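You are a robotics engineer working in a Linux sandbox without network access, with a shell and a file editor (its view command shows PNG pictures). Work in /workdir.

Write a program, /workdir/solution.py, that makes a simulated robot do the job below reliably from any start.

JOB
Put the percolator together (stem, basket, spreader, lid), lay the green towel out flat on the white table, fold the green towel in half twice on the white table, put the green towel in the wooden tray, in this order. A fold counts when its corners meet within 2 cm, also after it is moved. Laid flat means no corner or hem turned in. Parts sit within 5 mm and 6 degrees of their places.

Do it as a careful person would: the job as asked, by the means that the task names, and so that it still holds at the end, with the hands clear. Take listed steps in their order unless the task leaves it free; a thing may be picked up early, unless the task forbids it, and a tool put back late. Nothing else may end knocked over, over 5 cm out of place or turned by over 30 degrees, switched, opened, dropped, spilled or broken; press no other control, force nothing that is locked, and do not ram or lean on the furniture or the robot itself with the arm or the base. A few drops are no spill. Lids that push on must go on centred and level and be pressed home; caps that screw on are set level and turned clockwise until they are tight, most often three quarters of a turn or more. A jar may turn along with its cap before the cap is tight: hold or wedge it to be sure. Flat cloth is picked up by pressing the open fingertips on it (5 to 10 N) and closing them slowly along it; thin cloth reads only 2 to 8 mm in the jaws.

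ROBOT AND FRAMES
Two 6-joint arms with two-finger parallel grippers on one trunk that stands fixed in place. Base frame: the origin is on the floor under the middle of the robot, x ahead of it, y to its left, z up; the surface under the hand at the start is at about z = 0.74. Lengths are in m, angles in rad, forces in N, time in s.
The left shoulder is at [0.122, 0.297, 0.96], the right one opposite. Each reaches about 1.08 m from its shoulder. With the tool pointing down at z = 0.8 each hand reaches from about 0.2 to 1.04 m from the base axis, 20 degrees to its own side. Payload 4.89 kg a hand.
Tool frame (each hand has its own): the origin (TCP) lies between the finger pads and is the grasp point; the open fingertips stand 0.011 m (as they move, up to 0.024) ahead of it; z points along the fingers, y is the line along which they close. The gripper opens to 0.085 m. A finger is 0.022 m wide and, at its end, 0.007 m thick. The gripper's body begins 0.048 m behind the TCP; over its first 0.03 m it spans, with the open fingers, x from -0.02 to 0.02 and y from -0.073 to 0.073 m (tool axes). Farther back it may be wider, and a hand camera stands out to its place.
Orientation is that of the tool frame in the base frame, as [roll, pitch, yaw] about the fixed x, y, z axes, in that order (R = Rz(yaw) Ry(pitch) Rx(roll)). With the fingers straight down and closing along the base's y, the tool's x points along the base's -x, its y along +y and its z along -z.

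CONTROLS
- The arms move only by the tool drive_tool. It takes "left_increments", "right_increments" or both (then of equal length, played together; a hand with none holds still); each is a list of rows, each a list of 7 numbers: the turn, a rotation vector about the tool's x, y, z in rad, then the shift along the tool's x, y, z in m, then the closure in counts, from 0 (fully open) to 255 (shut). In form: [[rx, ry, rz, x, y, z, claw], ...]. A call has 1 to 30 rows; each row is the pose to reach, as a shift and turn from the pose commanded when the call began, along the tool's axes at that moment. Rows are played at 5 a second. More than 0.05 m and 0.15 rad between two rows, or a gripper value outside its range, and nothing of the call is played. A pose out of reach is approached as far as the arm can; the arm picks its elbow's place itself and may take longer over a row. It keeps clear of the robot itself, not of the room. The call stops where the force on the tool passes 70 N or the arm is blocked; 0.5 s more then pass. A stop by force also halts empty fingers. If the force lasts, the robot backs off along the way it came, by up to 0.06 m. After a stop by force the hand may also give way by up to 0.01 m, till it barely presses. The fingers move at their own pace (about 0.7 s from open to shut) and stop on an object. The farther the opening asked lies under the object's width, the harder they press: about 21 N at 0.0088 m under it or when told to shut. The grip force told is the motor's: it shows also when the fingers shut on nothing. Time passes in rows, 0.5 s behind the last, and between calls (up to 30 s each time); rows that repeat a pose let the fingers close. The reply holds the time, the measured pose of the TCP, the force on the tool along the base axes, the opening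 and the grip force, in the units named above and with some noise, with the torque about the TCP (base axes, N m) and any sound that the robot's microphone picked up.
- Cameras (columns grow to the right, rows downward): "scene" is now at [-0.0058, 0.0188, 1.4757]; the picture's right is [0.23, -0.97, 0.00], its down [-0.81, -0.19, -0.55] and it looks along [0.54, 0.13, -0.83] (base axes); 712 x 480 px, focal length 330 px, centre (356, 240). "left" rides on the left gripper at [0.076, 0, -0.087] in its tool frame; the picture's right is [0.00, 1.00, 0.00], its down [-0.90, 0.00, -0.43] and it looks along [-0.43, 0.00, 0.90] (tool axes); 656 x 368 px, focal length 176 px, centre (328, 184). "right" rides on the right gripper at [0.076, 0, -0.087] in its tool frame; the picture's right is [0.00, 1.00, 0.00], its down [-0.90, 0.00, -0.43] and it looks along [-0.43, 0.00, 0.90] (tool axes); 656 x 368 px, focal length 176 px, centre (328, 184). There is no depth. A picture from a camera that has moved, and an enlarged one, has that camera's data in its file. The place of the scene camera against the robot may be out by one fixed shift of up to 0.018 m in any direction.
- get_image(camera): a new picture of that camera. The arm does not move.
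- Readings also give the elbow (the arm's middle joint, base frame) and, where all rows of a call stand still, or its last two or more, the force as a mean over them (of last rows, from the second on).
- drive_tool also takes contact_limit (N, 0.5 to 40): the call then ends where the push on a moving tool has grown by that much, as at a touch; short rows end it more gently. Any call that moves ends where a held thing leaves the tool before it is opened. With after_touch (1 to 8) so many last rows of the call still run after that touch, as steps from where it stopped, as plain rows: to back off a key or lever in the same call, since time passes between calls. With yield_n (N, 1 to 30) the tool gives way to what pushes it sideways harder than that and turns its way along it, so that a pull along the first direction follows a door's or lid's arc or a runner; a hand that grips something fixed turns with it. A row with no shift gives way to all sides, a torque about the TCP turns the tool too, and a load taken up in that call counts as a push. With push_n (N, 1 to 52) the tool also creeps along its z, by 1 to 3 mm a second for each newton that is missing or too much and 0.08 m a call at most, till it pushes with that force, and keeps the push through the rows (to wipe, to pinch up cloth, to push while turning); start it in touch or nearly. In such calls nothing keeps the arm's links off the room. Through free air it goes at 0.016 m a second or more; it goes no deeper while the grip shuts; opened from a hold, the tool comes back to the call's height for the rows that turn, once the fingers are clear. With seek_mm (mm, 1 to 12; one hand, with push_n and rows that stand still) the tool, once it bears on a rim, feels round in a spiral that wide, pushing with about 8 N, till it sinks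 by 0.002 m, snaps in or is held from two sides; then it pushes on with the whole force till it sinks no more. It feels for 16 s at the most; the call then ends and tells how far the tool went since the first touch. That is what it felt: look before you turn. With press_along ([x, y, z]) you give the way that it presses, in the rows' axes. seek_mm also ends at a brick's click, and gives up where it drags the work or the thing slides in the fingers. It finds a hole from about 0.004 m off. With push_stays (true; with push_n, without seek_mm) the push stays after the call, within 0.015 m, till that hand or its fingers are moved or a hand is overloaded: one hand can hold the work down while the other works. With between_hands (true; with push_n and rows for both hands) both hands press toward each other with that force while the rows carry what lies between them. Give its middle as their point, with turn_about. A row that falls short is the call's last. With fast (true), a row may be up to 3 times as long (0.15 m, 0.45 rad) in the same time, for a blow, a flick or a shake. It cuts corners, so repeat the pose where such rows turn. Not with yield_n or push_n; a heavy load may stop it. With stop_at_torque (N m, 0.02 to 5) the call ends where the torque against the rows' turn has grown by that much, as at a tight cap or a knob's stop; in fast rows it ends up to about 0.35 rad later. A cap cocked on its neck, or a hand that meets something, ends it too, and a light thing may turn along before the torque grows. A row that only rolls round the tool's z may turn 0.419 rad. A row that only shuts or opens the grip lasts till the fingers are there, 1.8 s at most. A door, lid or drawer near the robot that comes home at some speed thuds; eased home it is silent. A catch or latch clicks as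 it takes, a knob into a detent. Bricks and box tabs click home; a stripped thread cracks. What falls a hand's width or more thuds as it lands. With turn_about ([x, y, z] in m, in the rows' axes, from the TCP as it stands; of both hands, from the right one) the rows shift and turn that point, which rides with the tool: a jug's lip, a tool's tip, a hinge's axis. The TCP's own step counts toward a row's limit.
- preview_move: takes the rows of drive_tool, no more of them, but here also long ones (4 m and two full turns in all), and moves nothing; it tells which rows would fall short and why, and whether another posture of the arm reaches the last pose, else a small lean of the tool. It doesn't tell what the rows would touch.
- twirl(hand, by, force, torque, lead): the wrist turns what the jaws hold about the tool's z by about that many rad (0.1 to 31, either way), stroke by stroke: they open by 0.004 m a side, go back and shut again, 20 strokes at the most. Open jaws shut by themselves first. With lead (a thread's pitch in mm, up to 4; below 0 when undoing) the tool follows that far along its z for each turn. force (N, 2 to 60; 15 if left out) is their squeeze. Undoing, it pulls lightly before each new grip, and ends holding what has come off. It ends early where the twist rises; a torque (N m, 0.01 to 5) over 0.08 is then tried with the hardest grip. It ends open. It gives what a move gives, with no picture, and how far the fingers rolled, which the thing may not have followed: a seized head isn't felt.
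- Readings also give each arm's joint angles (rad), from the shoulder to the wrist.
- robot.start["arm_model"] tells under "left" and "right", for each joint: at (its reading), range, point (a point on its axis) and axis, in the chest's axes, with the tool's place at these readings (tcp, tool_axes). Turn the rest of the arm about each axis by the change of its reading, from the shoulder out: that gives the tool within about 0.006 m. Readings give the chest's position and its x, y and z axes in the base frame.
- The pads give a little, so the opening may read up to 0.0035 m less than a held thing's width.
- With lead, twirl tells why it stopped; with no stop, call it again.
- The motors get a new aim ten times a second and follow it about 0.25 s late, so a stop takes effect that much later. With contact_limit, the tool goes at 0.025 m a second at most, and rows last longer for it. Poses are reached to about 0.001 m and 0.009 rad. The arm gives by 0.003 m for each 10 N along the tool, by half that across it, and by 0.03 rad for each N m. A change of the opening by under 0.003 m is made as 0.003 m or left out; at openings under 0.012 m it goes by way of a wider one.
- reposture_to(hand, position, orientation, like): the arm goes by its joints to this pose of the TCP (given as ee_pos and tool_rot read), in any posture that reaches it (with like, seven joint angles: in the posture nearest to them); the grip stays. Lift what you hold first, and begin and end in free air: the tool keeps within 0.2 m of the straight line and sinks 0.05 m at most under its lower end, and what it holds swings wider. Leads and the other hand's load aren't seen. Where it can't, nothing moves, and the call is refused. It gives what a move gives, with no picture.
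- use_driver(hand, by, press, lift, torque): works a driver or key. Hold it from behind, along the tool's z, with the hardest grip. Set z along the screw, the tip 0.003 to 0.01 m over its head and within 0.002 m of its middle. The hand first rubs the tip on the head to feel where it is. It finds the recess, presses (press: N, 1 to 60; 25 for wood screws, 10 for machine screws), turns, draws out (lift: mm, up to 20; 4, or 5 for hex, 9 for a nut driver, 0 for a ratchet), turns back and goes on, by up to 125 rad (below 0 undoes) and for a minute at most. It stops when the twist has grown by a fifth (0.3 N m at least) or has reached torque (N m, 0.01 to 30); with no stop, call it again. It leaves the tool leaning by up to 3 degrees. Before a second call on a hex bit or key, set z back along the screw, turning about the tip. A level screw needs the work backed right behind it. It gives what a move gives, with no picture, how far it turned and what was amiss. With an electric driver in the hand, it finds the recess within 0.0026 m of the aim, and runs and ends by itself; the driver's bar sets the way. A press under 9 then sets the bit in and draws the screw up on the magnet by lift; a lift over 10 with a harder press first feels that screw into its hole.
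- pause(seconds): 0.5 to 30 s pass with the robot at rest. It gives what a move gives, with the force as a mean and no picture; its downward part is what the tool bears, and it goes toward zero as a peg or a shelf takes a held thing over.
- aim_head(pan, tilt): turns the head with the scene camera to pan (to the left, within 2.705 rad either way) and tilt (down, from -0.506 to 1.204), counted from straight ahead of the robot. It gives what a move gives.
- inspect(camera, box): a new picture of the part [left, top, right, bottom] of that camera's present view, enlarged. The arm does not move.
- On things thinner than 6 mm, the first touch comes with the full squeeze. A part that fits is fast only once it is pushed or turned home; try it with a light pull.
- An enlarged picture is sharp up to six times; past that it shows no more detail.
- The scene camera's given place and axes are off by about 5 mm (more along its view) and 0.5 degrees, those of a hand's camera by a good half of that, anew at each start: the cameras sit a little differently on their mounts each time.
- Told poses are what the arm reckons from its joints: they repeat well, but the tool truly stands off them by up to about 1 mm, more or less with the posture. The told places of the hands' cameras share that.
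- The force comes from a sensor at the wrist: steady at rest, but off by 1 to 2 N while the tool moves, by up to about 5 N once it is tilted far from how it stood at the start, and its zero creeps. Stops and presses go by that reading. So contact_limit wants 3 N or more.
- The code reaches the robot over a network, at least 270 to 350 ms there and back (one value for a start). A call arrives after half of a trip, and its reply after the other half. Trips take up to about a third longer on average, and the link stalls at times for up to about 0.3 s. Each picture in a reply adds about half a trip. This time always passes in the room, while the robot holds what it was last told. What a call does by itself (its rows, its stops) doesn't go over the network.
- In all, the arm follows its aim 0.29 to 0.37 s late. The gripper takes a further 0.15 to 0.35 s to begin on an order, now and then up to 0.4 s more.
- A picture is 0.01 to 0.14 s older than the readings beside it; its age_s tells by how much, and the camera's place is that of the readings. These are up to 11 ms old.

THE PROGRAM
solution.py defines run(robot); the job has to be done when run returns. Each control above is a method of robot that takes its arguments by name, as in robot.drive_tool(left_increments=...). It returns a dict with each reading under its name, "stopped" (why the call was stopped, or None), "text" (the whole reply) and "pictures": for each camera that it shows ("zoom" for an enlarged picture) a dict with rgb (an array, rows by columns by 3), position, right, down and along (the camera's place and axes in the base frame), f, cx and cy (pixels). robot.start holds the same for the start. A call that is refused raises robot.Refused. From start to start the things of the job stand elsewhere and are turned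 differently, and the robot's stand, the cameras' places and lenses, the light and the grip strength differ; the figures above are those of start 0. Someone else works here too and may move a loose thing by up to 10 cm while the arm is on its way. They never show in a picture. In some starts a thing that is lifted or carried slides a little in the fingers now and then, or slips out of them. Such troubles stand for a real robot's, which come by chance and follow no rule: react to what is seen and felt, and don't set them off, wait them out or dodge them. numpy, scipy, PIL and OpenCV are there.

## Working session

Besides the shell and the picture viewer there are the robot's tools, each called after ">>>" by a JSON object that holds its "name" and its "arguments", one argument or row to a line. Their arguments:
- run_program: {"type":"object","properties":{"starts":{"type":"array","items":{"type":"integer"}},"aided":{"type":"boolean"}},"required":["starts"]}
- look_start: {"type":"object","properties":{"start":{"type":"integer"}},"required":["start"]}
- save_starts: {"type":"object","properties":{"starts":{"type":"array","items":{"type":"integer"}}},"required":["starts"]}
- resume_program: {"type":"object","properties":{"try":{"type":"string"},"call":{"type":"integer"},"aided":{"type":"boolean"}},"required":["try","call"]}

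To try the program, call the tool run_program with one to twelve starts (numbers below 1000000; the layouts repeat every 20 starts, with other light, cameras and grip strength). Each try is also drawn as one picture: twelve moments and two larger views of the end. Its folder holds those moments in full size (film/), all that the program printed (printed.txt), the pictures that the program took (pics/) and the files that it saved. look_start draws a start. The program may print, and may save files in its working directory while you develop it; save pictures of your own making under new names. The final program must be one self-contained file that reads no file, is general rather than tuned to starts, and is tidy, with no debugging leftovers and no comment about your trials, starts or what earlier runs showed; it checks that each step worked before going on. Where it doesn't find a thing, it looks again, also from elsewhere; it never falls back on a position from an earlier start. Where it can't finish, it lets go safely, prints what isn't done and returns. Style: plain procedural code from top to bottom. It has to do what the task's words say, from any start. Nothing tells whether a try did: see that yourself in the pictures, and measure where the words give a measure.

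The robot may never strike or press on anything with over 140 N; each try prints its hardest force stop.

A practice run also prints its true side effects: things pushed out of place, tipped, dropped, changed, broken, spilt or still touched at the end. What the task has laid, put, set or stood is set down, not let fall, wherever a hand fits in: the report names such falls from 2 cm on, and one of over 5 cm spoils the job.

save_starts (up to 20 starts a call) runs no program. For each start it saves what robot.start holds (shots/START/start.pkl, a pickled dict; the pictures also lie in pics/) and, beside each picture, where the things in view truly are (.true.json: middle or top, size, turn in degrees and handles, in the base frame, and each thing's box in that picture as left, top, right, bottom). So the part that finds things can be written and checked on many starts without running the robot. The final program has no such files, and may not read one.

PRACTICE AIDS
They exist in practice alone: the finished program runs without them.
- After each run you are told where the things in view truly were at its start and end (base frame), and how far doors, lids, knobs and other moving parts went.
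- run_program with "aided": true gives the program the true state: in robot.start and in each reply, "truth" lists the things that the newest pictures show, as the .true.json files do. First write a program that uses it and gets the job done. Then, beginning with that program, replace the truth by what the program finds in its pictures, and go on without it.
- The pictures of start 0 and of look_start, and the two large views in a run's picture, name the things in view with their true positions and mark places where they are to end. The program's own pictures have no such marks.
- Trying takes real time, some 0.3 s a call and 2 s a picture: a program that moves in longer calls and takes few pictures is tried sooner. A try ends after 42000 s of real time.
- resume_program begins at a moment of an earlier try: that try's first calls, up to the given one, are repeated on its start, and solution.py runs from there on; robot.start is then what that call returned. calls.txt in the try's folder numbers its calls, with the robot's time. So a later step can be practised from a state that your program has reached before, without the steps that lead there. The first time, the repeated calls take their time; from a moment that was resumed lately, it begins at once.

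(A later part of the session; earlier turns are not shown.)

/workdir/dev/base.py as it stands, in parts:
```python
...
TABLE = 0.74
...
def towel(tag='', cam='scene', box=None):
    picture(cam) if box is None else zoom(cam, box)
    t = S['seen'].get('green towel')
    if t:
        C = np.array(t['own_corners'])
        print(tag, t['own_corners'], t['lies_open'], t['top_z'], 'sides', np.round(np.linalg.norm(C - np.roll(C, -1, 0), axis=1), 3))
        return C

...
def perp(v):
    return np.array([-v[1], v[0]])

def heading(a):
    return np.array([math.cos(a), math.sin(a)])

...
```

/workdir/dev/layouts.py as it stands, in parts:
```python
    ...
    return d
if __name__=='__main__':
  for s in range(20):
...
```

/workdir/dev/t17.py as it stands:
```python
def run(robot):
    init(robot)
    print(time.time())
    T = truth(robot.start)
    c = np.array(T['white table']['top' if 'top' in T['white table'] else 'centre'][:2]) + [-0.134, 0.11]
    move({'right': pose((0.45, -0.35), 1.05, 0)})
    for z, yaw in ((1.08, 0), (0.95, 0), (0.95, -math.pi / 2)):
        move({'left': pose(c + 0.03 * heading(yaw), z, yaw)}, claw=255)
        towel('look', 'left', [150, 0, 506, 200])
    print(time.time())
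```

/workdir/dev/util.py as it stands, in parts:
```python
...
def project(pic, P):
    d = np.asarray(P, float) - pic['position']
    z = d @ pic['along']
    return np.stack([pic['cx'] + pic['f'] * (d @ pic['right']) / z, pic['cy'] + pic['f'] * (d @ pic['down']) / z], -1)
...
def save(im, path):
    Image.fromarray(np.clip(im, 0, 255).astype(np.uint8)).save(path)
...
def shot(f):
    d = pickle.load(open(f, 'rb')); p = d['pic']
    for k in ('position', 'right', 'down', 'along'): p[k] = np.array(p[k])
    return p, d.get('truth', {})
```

View /workdir/tmp/a.png

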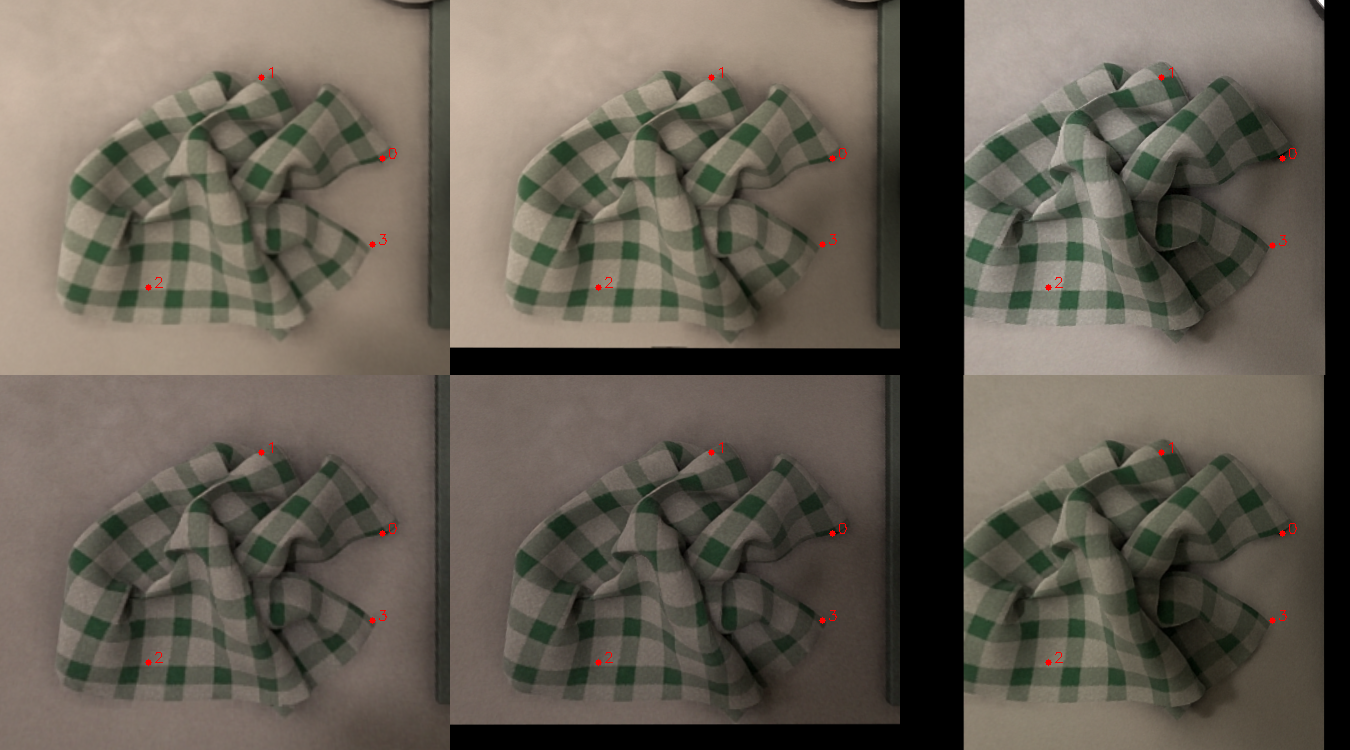

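```bash
cd /workdir && cat > dev/cloth.py <<'EOF'
LONG, SHORT, PERIOD, STRIPE = 0.445, 0.293, 0.0395, 0.016
HEM_GREEN, HEM_WHITE = -0.003, 0.02     # from a hem to the middle of its nearest stripe
CELL = 0.002


def plan_view(pic, middle, turn, size, cell=CELL, z=TABLE + 0.002):
    """The picture laid onto a level plane: rows run along heading(turn), columns across it."""
    u, v = heading(turn), perp(heading(turn))
    a, b = [(np.arange(n) - (n - 1) / 2) * cell for n in np.round(np.array(size) / cell).astype(int)]
    xy = middle + a[:, None, None] * u + b[None, :, None] * v
    uv = project(pic, np.dstack([xy, np.full(xy.shape[:2], z)])).astype(np.float32) - 0.5
    h, w = pic['rgb'].shape[:2]
    seen = (uv[..., 0] > 0) & (uv[..., 0] < w - 1) & (uv[..., 1] > 0) & (uv[..., 1] < h - 1)
    return cv2.remap(pic['rgb'], uv[..., 0], uv[..., 1], cv2.INTER_LINEAR).astype(np.float32), seen, xy


def greenness(pics, middle, span=0.8):
    """Map of the towel's dye on the table: 0 for white, about 0.4 in a stripe, 1 where stripes cross."""
    green = None
    for pic in pics:
        rgb, seen, xy = plan_view(pic, middle, 0.0, (span, span))
        seen &= on_bare_table(xy)
        r, g, b = np.log(cv2.GaussianBlur(rgb, (0, 0), 0.7) + 6).transpose(2, 0, 1)
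        light = seen & (g > np.median(g[seen]) - 0.2)
        cast = [np.percentile((g - c)[light], 35) for c in (r, b)]
        dye = np.minimum(g - r - cast[0], 1.6 * (g - b - cast[1]) + 0.03)
        if green is None:
            green, known = np.zeros_like(dye), np.zeros_like(seen)
        green[seen & ~known] = dye[seen & ~known]
        known |= seen
    full = max(0.2, np.percentile(green[green > 0.08], 92)) if (green > 0.08).any() else 1.0
    return np.clip((green - 0.03) / (full - 0.03), 0, 1).astype(np.float32), known, xy


def weave(a, b, first_a, first_b):
    """The checks at distances a and b from two hems."""
    sa, sb = [np.clip((STRIPE / 2 - np.abs((t - f + PERIOD / 2) % PERIOD - PERIOD / 2)) / 0.004 + 0.5, 0, 1) for t, f in ((a, first_a), (b, first_b))]
    return (0.33 * (sa + sb) + 0.34 * sa * sb).astype(np.float32)


def find_corners(green, known, xy, least=0.45):
    """Towel corners on the bare table, best first. 'hems' run from the corner, the second to the left of the first."""
    inner, band = 27, 8
    rows, cols = np.nonzero(green > 0.5)
    if len(rows) < 20:
        return []
    mid = np.array([cols.min() + cols.max(), rows.min() + rows.max()]) / 2
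    n = int(2 * np.hypot(cols - mid[0], rows - mid[1]).max()) + 50
    t = (np.arange(inner) + 0.5) * CELL
    kinds = [(ga, gb) for ga in (True, False) for gb in (True, False)]
    models = [weave(t[:, None], t[None], *[HEM_GREEN if g else HEM_WHITE for g in (gb, ga)]) for ga, gb in kinds]
    rim = np.ones((inner + band, inner + band), np.float32)
    rim[band - 1:, band - 1:] = 0
    found = []
    for turn in np.radians(np.arange(0, 360, 4)):
        c, s = math.cos(turn), math.sin(turn)
        M = np.array([[c, s, 0], [-s, c, 0]])
        M[:, 2] = mid - M[:, :2] @ [n / 2, n / 2]
        g, k = [cv2.warpAffine(im, M, (n, n), flags=cv2.INTER_LINEAR | cv2.WARP_INVERSE_MAP) for im in (green, known.astype(np.float32))]
        outside = cv2.matchTemplate(g + 0.12 * (1 - k), rim / rim.sum(), cv2.TM_CCORR)
        for kind, model in zip(kinds, models):
            fit = 1 - cv2.matchTemplate(g[band:, band:], model, cv2.TM_SQDIFF) / (model.var() * model.size)
            score = fit - 4 * outside
            for _ in range(4):
                _, best, _, (col, row) = cv2.minMaxLoc(score)
                if best < least:
                    break
                cv2.circle(score, (col, row), 20, -1, -1)
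                pc, pr = M @ [col + band - 0.5, row + band - 0.5, 1]
                found.append({'at': xy[0, 0] + CELL * np.array([pr, pc]), 'hems': (heading(turn), perp(heading(turn))), 'green': kind, 'score': best})
    corners = []
    for f in sorted(found, key=lambda f: -f['score']):
        if all(np.linalg.norm(f['at'] - c['at']) > 0.035 for c in corners):
            corners.append(f)
    return corners
EOF
cat > dev/test_corners.py <<'EOF'
import sys; sys.path.insert(0,'/workdir/dev')
exec(open('/workdir/dev/base.py').read())
from util import shot, save
exec(open('/workdir/dev/cloth.py').read())
def on_bare_table(xy):
    x,y=xy[...,0]-TC[0],xy[...,1]-TC[1]
    return (abs(x)<0.395)&(abs(y)<0.62)&~((x<-0.015)&(y>0.268))
def draw(f, least=0.1, half=0.27):
    global TC
    p,t=shot(f); TC=t['white table'].get('top') or t['white table']['centre']
    C=np.array(t['green towel']['own_corners']); mid=np.array(t['green towel']['centre'][:2])
    t0=time.time()
    g,k,xy=greenness([p],mid,2*half)
    cs=find_corners(g,k,xy,least)
    print(f[-28:], '%.1fs'%(time.time()-t0), [(round(c['score'],2),''.join('WG'[int(x)] for x in c['green']),int(np.linalg.norm(C[:,:2]-c['at'],axis=1).argmin()),int(1000*np.linalg.norm(C[:,:2]-c['at'],axis=1).min())) for c in cs])
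    rgb=plan_view(p,mid,0,(2*half,2*half))[0]
    im=np.dstack([255*(1-g)]*3)*np.where(k,1,0.7)[...,None]
    im=np.ascontiguousarray(np.vstack([rgb*min(2,170/np.median(rgb[k])),im]))
    P=lambda q:(int((q[1]-xy[0,0,1])/CELL),int((q[0]-xy[0,0,0])/CELL))
    for c in C: cv2.circle(im,P(c),2,(0,0,255),-1)
    for c in cs:
        for h in c['hems']: cv2.line(im,P(c['at']),P(c['at']+0.04*h),(255,0,0),1)
        cv2.putText(im,'%.2f'%c['score'],P(c['at']),0,0.35,(255,255,0))
    return im
if __name__=='__main__':
    save(np.hstack([draw(f) for f in sys.argv[1:]]),'/workdir/tmp/a.png')
EOF
python3 dev/test_corners.py runs/036_start0/shot001.pkl runs/036_start3/shot002.pkl runs/036_start8/shot001.pkl runs/036_start14/shot002.pkl runs/023_start0/shot001.pkl
```

```text
runs/036_start0/shot001.pkl 0.2s [(0.56, 'WW', 2, 82), (0.51, 'WW', 2, 114), (0.51, 'GW', 2, 63), (0.47, 'WW', 1, 121), (0.43, 'WG', 2, 32), (0.33, 'WW', 0, 14), (0.26, 'GW', 0, 69), (0.23, 'WW', 3, 22), (0.17, 'WG', 2, 75), (0.16, 'GG', 1, 18), (0.16, 'WW', 2, 120), (0.15, 'WG', 1, 55), (0.14, 'GG', 2, 65), (0.13, 'WW', 3, 81), (0.12, 'GW', 2, 51), (0.11, 'WW', 2, 81)]
runs/036_start3/shot002.pkl 0.2s [(0.64, 'WW', 2, 114), (0.56, 'WW', 1, 124), (0.51, 'GW', 2, 65), (0.5, 'WW', 2, 122), (0.47, 'WW', 2, 86), (0.38, 'WG', 2, 35), (0.32, 'WW', 0, 17), (0.29, 'GW', 0, 65), (0.29, 'WW', 2, 77), (0.25, 'GW', 3, 6), (0.24, 'GG', 1, 20), (0.19, 'WW', 2, 63), (0.17, 'GW', 2, 39), (0.15, 'GW', 0, 53), (0.15, 'WW', 2, 64), (0.15, 'WW', 2, 81), (0.14, 'WG', 3, 75), (0.13, 'WG', 2, 86), (0.12, 'WW', 3, 75)]
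runs/036_start8/shot001.pkl 0.2s [(0.66, 'WW', 2, 81), (0.62, 'WW', 2, 115), (0.54, 'GW', 2, 65), (0.54, 'WW', 1, 120), (0.44, 'WW', 0, 20), (0.42, 'WW', 2, 125), (0.42, 'GW', 0, 70), (0.41, 'WG', 2, 33), (0.37, 'WW', 3, 20), (0.26, 'WW', 2, 80), (0.25, 'GG', 1, 21), (0.18, 'WG', 3, 74), (0.17, 'WG', 1, 52), (0.16, 'GG', 2, 91), (0.15, 'GG', 0, 37)]
runs/036_start14/shot002.pkl 0.2s [(0.6, 'WW', 2, 114), (0.55, 'WW', 1, 122), (0.51, 'GW', 2, 65), (0.47, 'WW', 2, 123), (0.45, 'WW', 2, 84), (0.38, 'WW', 2, 29), (0.3, 'WW', 2, 78), (0.29, 'WW', 0, 20), (0.27, 'GW', 0, 66), (0.24, 'GG', 1, 21), (0.22, 'WW', 2, 58), (0.21, 'GW', 3, 3), (0.18, 'WG', 2, 89), (0.16, 'WW', 2, 83), (0.14, 'GW', 0, 55), (0.12, 'WW', 2, 67), (0.12, 'WG', 3, 73)]
runs/023_start0/shot001.pkl 0.5s [(0.6, 'GW', 2, 18), (0.55, 'WW', 2, 113), (0.53, 'WW', 3, 53), (0.53, 'WW', 3, 171), (0.52, 'WW', 2, 72), (0.52, 'WW', 3, 128), (0.51, 'WW', 3, 93), (0.5, 'WW', 2, 194), (0.5, 'WW', 2, 150), (0.45, 'WW', 0, 25), (0.43, 'WW', 1, 50), (0.39, 'GW', 3, 21), (0.38, 'WW', 0, 211), (0.38, 'WW', 0, 176), (0.38, 'WG', 1, 104), (0.37, 'WW', 2, 117), (0.36, 'WW', 1, 108), (0.36, 'WW', 1, 143), (0.35, 'GW', 3, 112), (0.34, 'WW', 0, 101), (0.32, 'WW', 1, 33), (0.32, 'WW', 0, 96), (0.31, 'WW', 1, 187), (0.3, 'WW', 0, 137), (0.3, 'WG', 2, 81), (0.29, 'GW', 2, 47), (0.27, 'WW', 1, 7), (0.26, 'WW', 0, 59), (0.26, 'WW', 0, 136), (0.15, 'GW', 0, 188)]
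```

View /workdir/tmp/a.png

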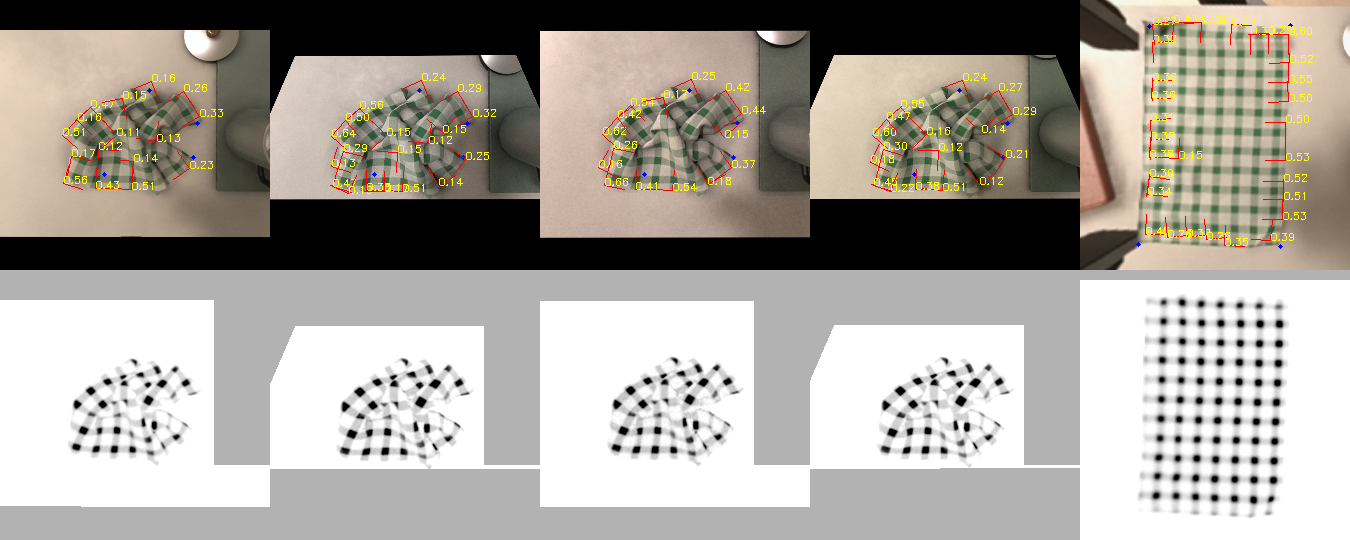

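```bash
cd /workdir; ls; ls dev; cat dev/base.py
```

```text
dev
pics
runs
shots
solution.py
start0
tmp
base.py
cloth.py
layouts.py
mont.py
t1.py
t10.py
t11.py
t12.py
t13.py
t14.py
t15.py
t16.py
t17.py
t2.py
t3.py
t4.py
t5.py
t6.py
t7.py
t8.py
t9.py
test_corners.py
util.py
import math, time, pickle
import numpy as np
import cv2
from scipy.spatial.transform import Rotation as Rot

S = {}
HANDS = ('left', 'right')
TABLE = 0.74
FLIP = np.diag([-1.0, 1.0, -1.0])

def unit(v):
    v = np.asarray(v, float)
    return v / np.linalg.norm(v)

def wrap(a):
    return (a + np.pi) % (2 * np.pi) - np.pi

def pose(xy, z, yaw=0.0, lean=(0.0, 0.0)):
    return np.array([xy[0], xy[1], z, yaw, lean[0], lean[1]], float)

def axes(q):
    return (Rot.from_rotvec([q[5], -q[4], 0]) * Rot.from_euler('z', q[3])).as_matrix() @ FLIP

def measured(hand):
    r = S['last']
    R = Rot.from_euler('xyz', r[hand + '_tool_rot']).as_matrix()
    side = np.hypot(R[0, 2], R[1, 2])
    lean = R[:2, 2] * math.atan2(side, -R[2, 2]) / max(side, 1e-9)
    flat = Rot.from_rotvec([-lean[1], lean[0], 0]).as_matrix() @ R @ FLIP
    arm = r[hand + '_joint angles'][0] * (-1 if hand == 'left' else 1)
    yaw = arm + wrap(math.atan2(flat[1, 0], flat[0, 0]) - arm)
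    return np.array([*r[hand + '_ee_pos'], yaw, *lean])

def init(robot):
    S['robot'] = robot
    S['t0'] = time.time()
    S['last'] = robot.start
    if 'clock' not in robot.start:
        S['last'] = robot.pause(seconds=0.5)
    S['cmd'] = {h: measured(h) for h in HANDS}
    S['claw'] = {h: 255 if S['last'][h + '_grip_force'] > 8 else counts(S['last'][h + '_gripper_width']) for h in HANDS}

def here(hand):
    return S['cmd'][hand].copy()

def counts(w):
    return float(np.clip(255 * (1 - w / 0.0853), 0, 255))

def tip(w):
    return 0.0245 - 0.0572 + math.sqrt(0.0572 ** 2 - (w / 2 - 0.005) ** 2)

def play(paths, **kw):
    n = max(len(v) for v in paths.values())
    paths = {h: v + [v[-1]] * (n - len(v)) for h, v in paths.items()}
    for i in range(0, n, 30):
        args = {}
        for h, v in paths.items():
            q0 = S['cmd'][h]
            R0 = axes(q0)
            args[h + '_increments'] = [[*map(float, Rot.from_matrix(R0.T @ axes(q)).as_rotvec()), *map(float, R0.T @ (q[:3] - q0[:3])), float(c)] for q, c in v[i:i + 30]]
        r = S['last'] = S['robot'].drive_tool(**args, **kw)
        short = False
        for h, v in paths.items():
            q, c = v[i:i + 30][-1]
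            q, m = q.copy(), measured(h)
            off = np.linalg.norm(m[:3] - q[:3])
            short = short or (off > 0.01 and 'push_n' not in kw) or np.abs(m[3:] - q[3:]).max() > 0.06
            if r['stopped'] or 'push_n' in kw or off > 0.002:
                q[:3] = m[:3]
            if np.abs(m[3:] - q[3:]).max() > 0.02:
                q[3:] = m[3:]
            S['cmd'][h], S['claw'][h] = q, c
        if r['stopped'] or short:
            print('stopped:', (r['stopped'] or 'short ' + r['text'][-150:].replace('\n', ' / '))[:160])
            return False
    return True

def move(goals, claw=None, step=0.045, turn=0.13, hold=0, **kw):
    goals = {h: np.atleast_2d(g) for h, g in goals.items()}
    cur = {h: here(h) for h in goals}
    paths = {h: [] for h in goals}
    for k in range(max(len(g) for g in goals.values())):
        nxt = {h: g[min(k, len(g) - 1)] for h, g in goals.items()}
        n = max(max(1, math.ceil(np.linalg.norm((nxt[h] - cur[h])[:3]) / step - 1e-6), math.ceil(np.linalg.norm((nxt[h] - cur[h])[3:]) / turn)) for h in goals)
        for h in goals:
            c = S['claw'][h] if claw is None else claw[h] if isinstance(claw, dict) else claw
            paths[h] += [(cur[h] + (nxt[h] - cur[h]) * j / n, c) for j in range(1, n + 1)]
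        cur = nxt
    return play({h: p + [p[-1]] * hold for h, p in paths.items()}, **kw)

def shifted(q, dx=0.0, dy=0.0, dz=0.0):
    return q + np.array([dx, dy, dz, 0, 0, 0])

def at_height(q, z):
    q = q.copy()
    q[2] = z
    return q

def project(pic, P):
    d = np.asarray(P, float) - pic['position']
    z = d @ pic['along']
    return np.stack([pic['cx'] + pic['f'] * (d @ pic['right']) / z, pic['cy'] + pic['f'] * (d @ pic['down']) / z], -1)

def keep(r, key):
    S['n'] = S.get('n', 0) + 1
    S['seen'] = truth(r)
    pickle.dump({'pic': r['pictures'][key], 'truth': truth(r), 'cmd': dict(S['cmd'])}, open('shot%03d.pkl' % S['n'], 'wb'))
    return r['pictures'][key]

def picture(cam):
    return keep(S['robot'].get_image(camera=cam), cam)

def zoom(cam, box):
    return keep(S['robot'].inspect(camera=cam, box=[int(round(b)) for b in box]), 'zoom')

def truth(r=None):
    r = r or S['last']
    t = r.get('truth')
    if t is None: return {}
    if isinstance(t, dict): t = t['things']
    return {o['name']: o for o in t}

def state(tag, *hands):
    r = S['last']
    print(f"{tag} t={r['clock']} rt={time.time()-S['t0']:.0f}", *[f"{h[0]} {r[h + '_ee_pos']} F{r[h + '_force']} w{r[h + '_gripper_width']}" for h in hands])

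def towel(tag='', cam='scene', box=None):
    picture(cam) if box is None else zoom(cam, box)
    t = S['seen'].get('green towel')
    if t:
        C = np.array(t['own_corners'])
        print(tag, t['own_corners'], t['lies_open'], t['top_z'], 'sides', np.round(np.linalg.norm(C - np.roll(C, -1, 0), axis=1), 3))
        return C

def pinch(goals, w=0.05, force=9, n=8):
    c0 = counts(w)
    move({h: [at_height(q, TABLE + 0.08), at_height(q, TABLE + tip(w) + 0.005)] for h, q in goals.items()}, claw=c0, step=0.04)
    play({h: [(here(h), c0)] * 6 + [(here(h), c0 + (255 - c0) * k / n) for k in range(1, n + 1)] + [(here(h), 255)] for h in goals}, push_n=force)
    state('shut', *goals)

def release(hands, w=0.04, up=0.1):
    move({h: here(h) for h in hands}, claw=counts(w), hold=2)
    move({h: shifted(here(h), dz=up) for h in hands}, step=0.03)

def unpinch(hands, w=0.04, up=0.08):
    c0 = counts(w)
    play({h: [(at_height(here(h), TABLE + 0.002 + tip(w * j / 5)), 255 + (c0 - 255) * j / 5) for j in range(0, 6)] for h in hands})
    state('opened', *hands)
    move({h: shifted(here(h), dz=up) for h in hands}, step=0.03)

def pull():
    r = S['last']
    d = unit(here('left')[:3] - here('right')[:3])
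    return 0.5 * (np.array(r['right_force']) - np.array(r['left_force'])) @ d

def arm_points(hand, q):
    side = 1 if hand == 'left' else -1
    base = np.array([0.06, 0.42 * side, 0.96])
    z = axes(q)[:, 2]
    wrist = q[:3] - 0.242 * z
    d = wrist - base
    az = math.atan2(d[1], d[0]) + side * math.asin(min(1, 0.1333 / np.hypot(d[0], d[1])))
    n = np.array([-math.sin(az), math.cos(az), 0])
    bend = wrist - 0.0997 * unit(np.cross(z, n))
    return base, bend + side * 0.1333 * n, bend, wrist, az

def stretch(hand, q):
    base, end = arm_points(hand, q)[:2]
    return np.linalg.norm(end - base)

def yaw_for(d, near):
    y = math.atan2(-d[0], d[1])
    return near + wrap(2 * (y - near)) / 2

def open_out(dirs, w, share=0.3):
    c0 = counts(w)
    play({h: [(at_height(shifted(here(h), *(np.array(d) * share * w * j / 5)), TABLE + 0.002 + tip(w * j / 5)), 255 + (c0 - 255) * j / 5) for j in range(0, 6)] for h, d in dirs.items()})
    state('opened', *dirs)
    move({h: shifted(here(h), dz=0.08) for h in dirs})

def skeleton(hand, q):
    side = 1 if hand == 'left' else -1
    base, end, bend, wrist, az = arm_points(hand, q)
    R, n = axes(q), np.array([-math.sin(az), math.cos(az), 0])
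    inner, d = -side * n, end - base
    far = np.linalg.norm(d)
    a = (far ** 2 + 0.425 ** 2 - 0.392 ** 2) / (2 * far)
    up = np.cross(d / far, n)
    elbow = base + a * d / far + math.sqrt(max(0.425 ** 2 - a * a, 0)) * up * np.sign(up[2])
    p, z = q[:3], R[:, 2]
    return [(base + 0.138 * inner, elbow + 0.138 * inner, 0.062), (elbow + 0.138 * inner, elbow, 0.062), (elbow, end, 0.045), (end - 0.02 * inner, bend, 0.045), (bend, wrist, 0.045),
            (wrist - 0.02 * z, p - 0.09 * z, 0.045), (p - 0.06 * z - 0.045 * R[:, 1], p - 0.06 * z + 0.045 * R[:, 1], 0.028), (p - 0.04 * z, p + 0.01 * z, 0.016), (p - 0.11 * z, p - 0.09 * z + 0.08 * R[:, 0], 0.02)]

def balls(hand, q):
    t = np.linspace(0, 1, 12)[:, None]
    parts = skeleton(hand, q)
    return np.concatenate([a + t * (b - a) for a, b, r in parts]), np.repeat([r for a, b, r in parts], len(t))

def clearance(ql, qr):
    (A, ra), (B, rb) = balls('left', ql), balls('right', qr)
    return (np.linalg.norm(A[:, None] - B[None], axis=2) - ra[:, None] - rb[None]).min()

def perp(v):
    return np.array([-v[1], v[0]])

def heading(a):
    return np.array([math.cos(a), math.sin(a)])

def gaps(C):
    print('   gaps', np.round([np.linalg.norm(C[i] - C[j]) for i, j in [(0, 1), (0, 2), (0, 3), (1, 2), (1, 3), (2, 3)]], 3))

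def pair(c, z, ang, d, lean=0.0, out=0.0):
    """ang: direction from the right hand to the left one. The jaws close across that line, the cameras stand outside."""
    u = heading(ang)
    n = perp(u)
    return {'left': pose(c + u * d / 2, z, ang - math.pi, lean * n - out * u), 'right': pose(c - u * d / 2, z, ang, lean * n + out * u)}

def lay(keys, **kw):
    print('   clearance', np.round([clearance(k['left'], k['right']) for k in keys], 3), 'stretch', np.round(max(stretch(h, k[h]) for k in keys for h in HANDS), 3))
    return move({h: [k[h] for k in keys] for h in keys[0]}, **kw)
```

```bash
cd /workdir; cat dev/cloth.py; cat dev/util.py; cat dev/test_corners.py; cat dev/t13.py dev/t14.py dev/t15.py dev/t16.py dev/t17.py
```

```text
LONG, SHORT, PERIOD, STRIPE = 0.445, 0.293, 0.0395, 0.016
HEM_GREEN, HEM_WHITE = -0.003, 0.02     # from a hem to the middle of its nearest stripe
CELL = 0.002


def plan_view(pic, middle, turn, size, cell=CELL, z=TABLE + 0.002):
    """The picture laid onto a level plane: rows run along heading(turn), columns across it."""
    u, v = heading(turn), perp(heading(turn))
    a, b = [(np.arange(n) - (n - 1) / 2) * cell for n in np.round(np.array(size) / cell).astype(int)]
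    xy = middle + a[:, None, None] * u + b[None, :, None] * v
    uv = project(pic, np.dstack([xy, np.full(xy.shape[:2], z)])).astype(np.float32) - 0.5
    h, w = pic['rgb'].shape[:2]
    seen = (uv[..., 0] > 0) & (uv[..., 0] < w - 1) & (uv[..., 1] > 0) & (uv[..., 1] < h - 1)
    return cv2.remap(pic['rgb'], uv[..., 0], uv[..., 1], cv2.INTER_LINEAR).astype(np.float32), seen, xy


def greenness(pics, middle, span=0.8):
    """Map of the towel's dye on the table: 0 for white, about 0.4 in a stripe, 1 where stripes cross."""
    green = None
    for pic in pics:
        rgb, seen, xy = plan_view(pic, middle, 0.0, (span, span))
        seen &= on_bare_table(xy)
        r, g, b = np.log(cv2.GaussianBlur(rgb, (0, 0), 0.7) + 6).transpose(2, 0, 1)
        light = seen & (g > np.median(g[seen]) - 0.2)
        cast = [np.percentile((g - c)[light], 35) for c in (r, b)]
        dye = np.minimum(g - r - cast[0], 1.6 * (g - b - cast[1]) + 0.03)
        if green is None:
            green, known = np.zeros_like(dye), np.zeros_like(seen)
        green[seen & ~known] = dye[seen & ~known]
        known |= seen
    full = max(0.2, np.percentile(green[green > 0.08], 92)) if (green > 0.08).any() else 1.0
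    return np.clip((green - 0.03) / (full - 0.03), 0, 1).astype(np.float32), known, xy


def weave(a, b, first_a, first_b):
    """The checks at distances a and b from two hems."""
    sa, sb = [np.clip((STRIPE / 2 - np.abs((t - f + PERIOD / 2) % PERIOD - PERIOD / 2)) / 0.004 + 0.5, 0, 1) for t, f in ((a, first_a), (b, first_b))]
    return (0.33 * (sa + sb) + 0.34 * sa * sb).astype(np.float32)


def find_corners(green, known, xy, least=0.45):
    """Towel corners on the bare table, best first. 'hems' run from the corner, the second to the left of the first."""
    inner, band = 27, 8
    rows, cols = np.nonzero(green > 0.5)
    if len(rows) < 20:
        return []
    mid = np.array([cols.min() + cols.max(), rows.min() + rows.max()]) / 2
    n = int(2 * np.hypot(cols - mid[0], rows - mid[1]).max()) + 50
    t = (np.arange(inner) + 0.5) * CELL
    kinds = [(ga, gb) for ga in (True, False) for gb in (True, False)]
    models = [weave(t[:, None], t[None], *[HEM_GREEN if g else HEM_WHITE for g in (gb, ga)]) for ga, gb in kinds]
    rim = np.ones((inner + band, inner + band), np.float32)
    rim[band - 1:, band - 1:] = 0
    found = []
    for turn in np.radians(np.arange(0, 360, 4)):
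        c, s = math.cos(turn), math.sin(turn)
        M = np.array([[c, s, 0], [-s, c, 0]])
        M[:, 2] = mid - M[:, :2] @ [n / 2, n / 2]
        g, k = [cv2.warpAffine(im, M, (n, n), flags=cv2.INTER_LINEAR | cv2.WARP_INVERSE_MAP) for im in (green, known.astype(np.float32))]
        outside = cv2.matchTemplate(g + 0.12 * (1 - k), rim / rim.sum(), cv2.TM_CCORR)
        for kind, model in zip(kinds, models):
            fit = 1 - cv2.matchTemplate(g[band:, band:], model, cv2.TM_SQDIFF) / (model.var() * model.size)
            score = fit - 4 * outside
            for _ in range(4):
                _, best, _, (col, row) = cv2.minMaxLoc(score)
                if best < least:
                    break
                cv2.circle(score, (col, row), 20, -1, -1)
                pc, pr = M @ [col + band - 0.5, row + band - 0.5, 1]
                found.append({'at': xy[0, 0] + CELL * np.array([pr, pc]), 'hems': (heading(turn), perp(heading(turn))), 'green': kind, 'score': best})
    corners = []
    for f in sorted(found, key=lambda f: -f['score']):
        if all(np.linalg.norm(f['at'] - c['at']) > 0.035 for c in corners):
            corners.append(f)
    return corners
import json, numpy as np, cv2, glob
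from PIL import Image
def load(path):
    path = path[:-4] if path.endswith('.png') else path
    j = json.load(open(path + '.json'))
    p = {k: (np.array(v) if isinstance(v, list) else v) for k, v in j.items()}
    p['rgb'] = np.array(Image.open(path + '.png').convert('RGB'))
    return p
def project(pic, P):
    d = np.asarray(P, float) - pic['position']
    z = d @ pic['along']
    return np.stack([pic['cx'] + pic['f'] * (d @ pic['right']) / z, pic['cy'] + pic['f'] * (d @ pic['down']) / z], -1)
def ortho(pic, x0, x1, y0, y1, res=0.001, z=0.741):
    X, Y = np.meshgrid(np.arange(x0, x1, res), np.arange(y0, y1, res), indexing='ij')
    uv = project(pic, np.stack([X, Y, np.full_like(X, z)], -1)).astype(np.float32) - 0.5
    return cv2.remap(pic['rgb'], uv[..., 0], uv[..., 1], cv2.INTER_LINEAR)
def grid(im, x0, y0, res, every=0.05):
    im = im.copy()
    for x in np.arange(np.ceil(x0 / every) * every, x0 + im.shape[0] * res, every):
        r = int(round((x - x0) / res)); cv2.line(im, (0, r), (8, r), (255, 0, 0)); cv2.putText(im, '%.2f' % x, (10, r + 3), 0, 0.35, (255, 0, 0))
    for y in np.arange(np.ceil(y0 / every) * every, y0 + im.shape[1] * res, every):
        c = int(round((y - y0) / res)); cv2.line(im, (c, 0), (c, 8), (255, 0, 0)); cv2.putText(im, '%.2f' % y, (c - 12, 20), 0, 0.35, (255, 0, 0))
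    return im
def save(im, path):
    Image.fromarray(np.clip(im, 0, 255).astype(np.uint8)).save(path)
import pickle
def shot(f):
    d = pickle.load(open(f, 'rb')); p = d['pic']
    for k in ('position', 'right', 'down', 'along'): p[k] = np.array(p[k])
    return p, d.get('truth', {})
import sys; sys.path.insert(0,'/workdir/dev')
exec(open('/workdir/dev/base.py').read())
from util import shot, save
exec(open('/workdir/dev/cloth.py').read())
def on_bare_table(xy):
    x,y=xy[...,0]-TC[0],xy[...,1]-TC[1]
    return (abs(x)<0.395)&(abs(y)<0.62)&~((x<-0.015)&(y>0.268))
def draw(f, least=0.1, half=0.27):
    global TC
    p,t=shot(f); TC=t['white table'].get('top') or t['white table']['centre']
    C=np.array(t['green towel']['own_corners']); mid=np.array(t['green towel']['centre'][:2])
    t0=time.time()
    g,k,xy=greenness([p],mid,2*half)
    cs=find_corners(g,k,xy,least)
    print(f[-28:], '%.1fs'%(time.time()-t0), [(round(c['score'],2),''.join('WG'[int(x)] for x in c['green']),int(np.linalg.norm(C[:,:2]-c['at'],axis=1).argmin()),int(1000*np.linalg.norm(C[:,:2]-c['at'],axis=1).min())) for c in cs])
    rgb=plan_view(p,mid,0,(2*half,2*half))[0]
    im=np.dstack([255*(1-g)]*3)*np.where(k,1,0.7)[...,None]
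    im=np.ascontiguousarray(np.vstack([rgb*min(2,170/np.median(rgb[k])),im]))
    P=lambda q:(int((q[1]-xy[0,0,1])/CELL),int((q[0]-xy[0,0,0])/CELL))
    for c in C: cv2.circle(im,P(c),2,(0,0,255),-1)
    for c in cs:
        for h in c['hems']: cv2.line(im,P(c['at']),P(c['at']+0.04*h),(255,0,0),1)
        cv2.putText(im,'%.2f'%c['score'],P(c['at']),0,0.35,(255,255,0))
    return im
if __name__=='__main__':
    save(np.hstack([draw(f) for f in sys.argv[1:]]),'/workdir/tmp/a.png')
def run(robot):
    init(robot)
    C = towel('start', 'left')[:, :2]
    q = pose(C[1] + [0.014, 0.014], 0.85, 0.8)
    move({'right': q}, claw=counts(0.01))
    move({'right': at_height(q, TABLE + 0.024 + 0.0005)}, step=0.03, hold=2)
    move({'right': q})
    C = towel('pressed', 'right')[:, :2]
    v = unit(C[3] + C[2] - C[0] - C[1])
    ang, c, d = math.atan2(v[1], v[0]), C.mean(0), 0.225
    lay([pair(c, 0.86, ang, d)])
    pinch(pair(c, 0.86, ang, d), w=0.045, force=7, n=6)
    towel('pinched', 'left')
    lay([pair(c, 0.88, ang, d), pair(c, 1.0, ang, d)], step=0.03, hold=2)
    state('hang', *HANDS)
    towel('hang', 'scene', [260, 110, 460, 280])
    c2, a2 = np.array([0.56, 0.2]), math.pi
    lay([pair(c + (c2 - c) * t, 1.0, ang + (a2 - ang) * t, d) for t in (0.25, 0.5, 0.75, 1)], step=0.03, turn=0.1, hold=3)
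    towel('turned', 'scene', [260, 110, 460, 280])
    n = perp(heading(a2))
    lay([pair(c2 + n * s, z, a2, d) for s, z in [(0.015, 0.965), (0.14, 0.83), (0.20, 0.785), (0.24, 0.772)]], step=0.025, hold=1)
    gaps(towel('laid', 'scene', [260, 130, 460, 300]))
    open_out({h: n for h in HANDS}, 0.03)
    move({'left': pose((0.45, 0.3), 1.0, -math.pi / 2)})
    move({'right': pose((0.56, 0.0), 0.95, math.pi / 2)}, claw=0)
    gaps(towel('end', 'right'))
    robot.pause(seconds=0.5)
def run(robot):
    init(robot)
    c2, a2, d = np.array([0.55, 0.29]), math.pi, 0.225
    lay([pair(c2, 0.99, a2, d, 0.0)], step=0.03, hold=2)
    n = perp(heading(a2))
    lay([pair(c2 + n * s, z, a2, d) for s, z in [(0.02, 0.972), (0.08, 0.955), (0.14, 0.925)]], step=0.02)
    gaps(towel('brush', 'scene', [260, 130, 460, 300]))
    lay([pair(c2 + n * s, z, a2, d) for s, z in [(0.22, 0.86), (0.29, 0.80), (0.33, 0.772)]], step=0.03, hold=1)
    gaps(towel('laid', 'scene', [260, 130, 460, 300]))
    open_out({h: n for h in HANDS}, 0.03)
    move({'left': pose((0.45, 0.3), 1.0, -math.pi / 2)})
    move({'right': pose((0.56, 0.03), 0.95, math.pi / 2)}, claw=0)
    gaps(towel('end', 'right'))
    robot.pause(seconds=0.5)
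def run(robot):
    init(robot)
    C = towel('start', 'right')[:, :2]
    u = unit(C[0] + C[1] - C[2] - C[3])
    v = perp(u)
    ang, c, d = math.atan2(v[1], v[0]), C.mean(0) - 0.11 * v, 0.16
    move({'right': pair(c, 0.86, ang, d)['right']})
    move({'left': pair(c, 0.86, ang, d)['left']})
    pinch(pair(c, 0.86, ang, d), w=0.07, force=8, n=9)
    towel('pinched', 'left')
    lay([pair(c, 0.82, ang, d), pair(c + 0.03 * u, 0.88, ang, d), pair(c + 0.08 * u, 0.92, ang, d)], step=0.03, hold=2)
    state('hang', *HANDS)
    gaps(towel('hang', 'scene', [260, 110, 460, 280]))
    lay([pair(c + 0.08 * u - s * u, z, ang, d) for s, z in [(0.02, 0.89), (0.07, 0.865), (0.13, 0.82), (0.18, 0.785), (0.20, 0.776)]], step=0.03, hold=1)
    gaps(towel('laid', 'scene', [260, 130, 460, 300]))
    move({h: here(h) for h in HANDS}, claw=counts(0.03), hold=2)
    move({h: [shifted(here(h), *(-0.02 * u), 0.03), shifted(here(h), *(-0.02 * u), 0.1)] for h in HANDS}, step=0.02)
    move({'left': pose((0.45, 0.3), 0.86, -math.pi / 2, (0, -0.4))}, claw=0)
    move({'right': pose((0.5, 0.0), 0.9, math.pi / 2)}, claw=0)
    gaps(towel('end', 'right'))
    towel('end', 'left', [228, 120, 428, 232])
    robot.pause(seconds=0.5)
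def run(robot):
    init(robot)
    h = 'right'
    u = np.array([1.0, 0.0])
    spine = np.array([0.402, 0.057])
    w = 0.06
    move({'left': pose((0.42, 0.35), 0.9, -math.pi / 2)})
    q = pose(spine + 0.017 * u, 0.86, -math.pi / 2, 0.06 * u)
    move({h: q})
    pinch({h: q}, w=w, force=8, n=7)
    gaps(towel('pinched', 'right'))
    P = here(h)
    t, a = np.array([0.554, -0.25]), math.radians(17)
    n = perp(heading(a))
    c0, c1 = P[:2] + 0.045 * u, t + 0.22 * n
    keys = [pose(c0 + (c1 - c0) * k - 0.045 * heading((a + math.pi / 2) * k), 0.775, -math.pi / 2 + (a + math.pi / 2) * k) for k in np.linspace(0, 1, 7)]
    move({h: keys}, step=0.03, turn=0.1)
    state('turned', h)
    gaps(towel('turned', 'scene', [330, 140, 560, 300]))
    move({h: [pose(t + n * s, z, a) for s, z in [(0.16, 0.83), (0.10, 0.835), (0.05, 0.825)]]}, step=0.025)
    gaps(towel('rim', 'scene', [380, 160, 600, 300]))
    move({h: [pose(t + n * s, z, a) for s, z in [(0.0, 0.805), (-0.055, 0.785)]]}, step=0.025)
    gaps(towel('laid', 'scene', [400, 160, 600, 300]))
    move({h: here(h)}, claw=counts(0.035), hold=2)
    move({h: shifted(here(h), dz=0.12)}, step=0.02)
    move({h: pose(t, 0.92, 0)}, claw=0)
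    gaps(towel('end', 'right'))
    robot.pause(seconds=0.5)
def run(robot):
    init(robot)
    print(time.time())
    T = truth(robot.start)
    c = np.array(T['white table']['top' if 'top' in T['white table'] else 'centre'][:2]) + [-0.134, 0.11]
    move({'right': pose((0.45, -0.35), 1.05, 0)})
    for z, yaw in ((1.08, 0), (0.95, 0), (0.95, -math.pi / 2)):
        move({'left': pose(c + 0.03 * heading(yaw), z, yaw)}, claw=255)
        towel('look', 'left', [150, 0, 506, 200])
    print(time.time())
```

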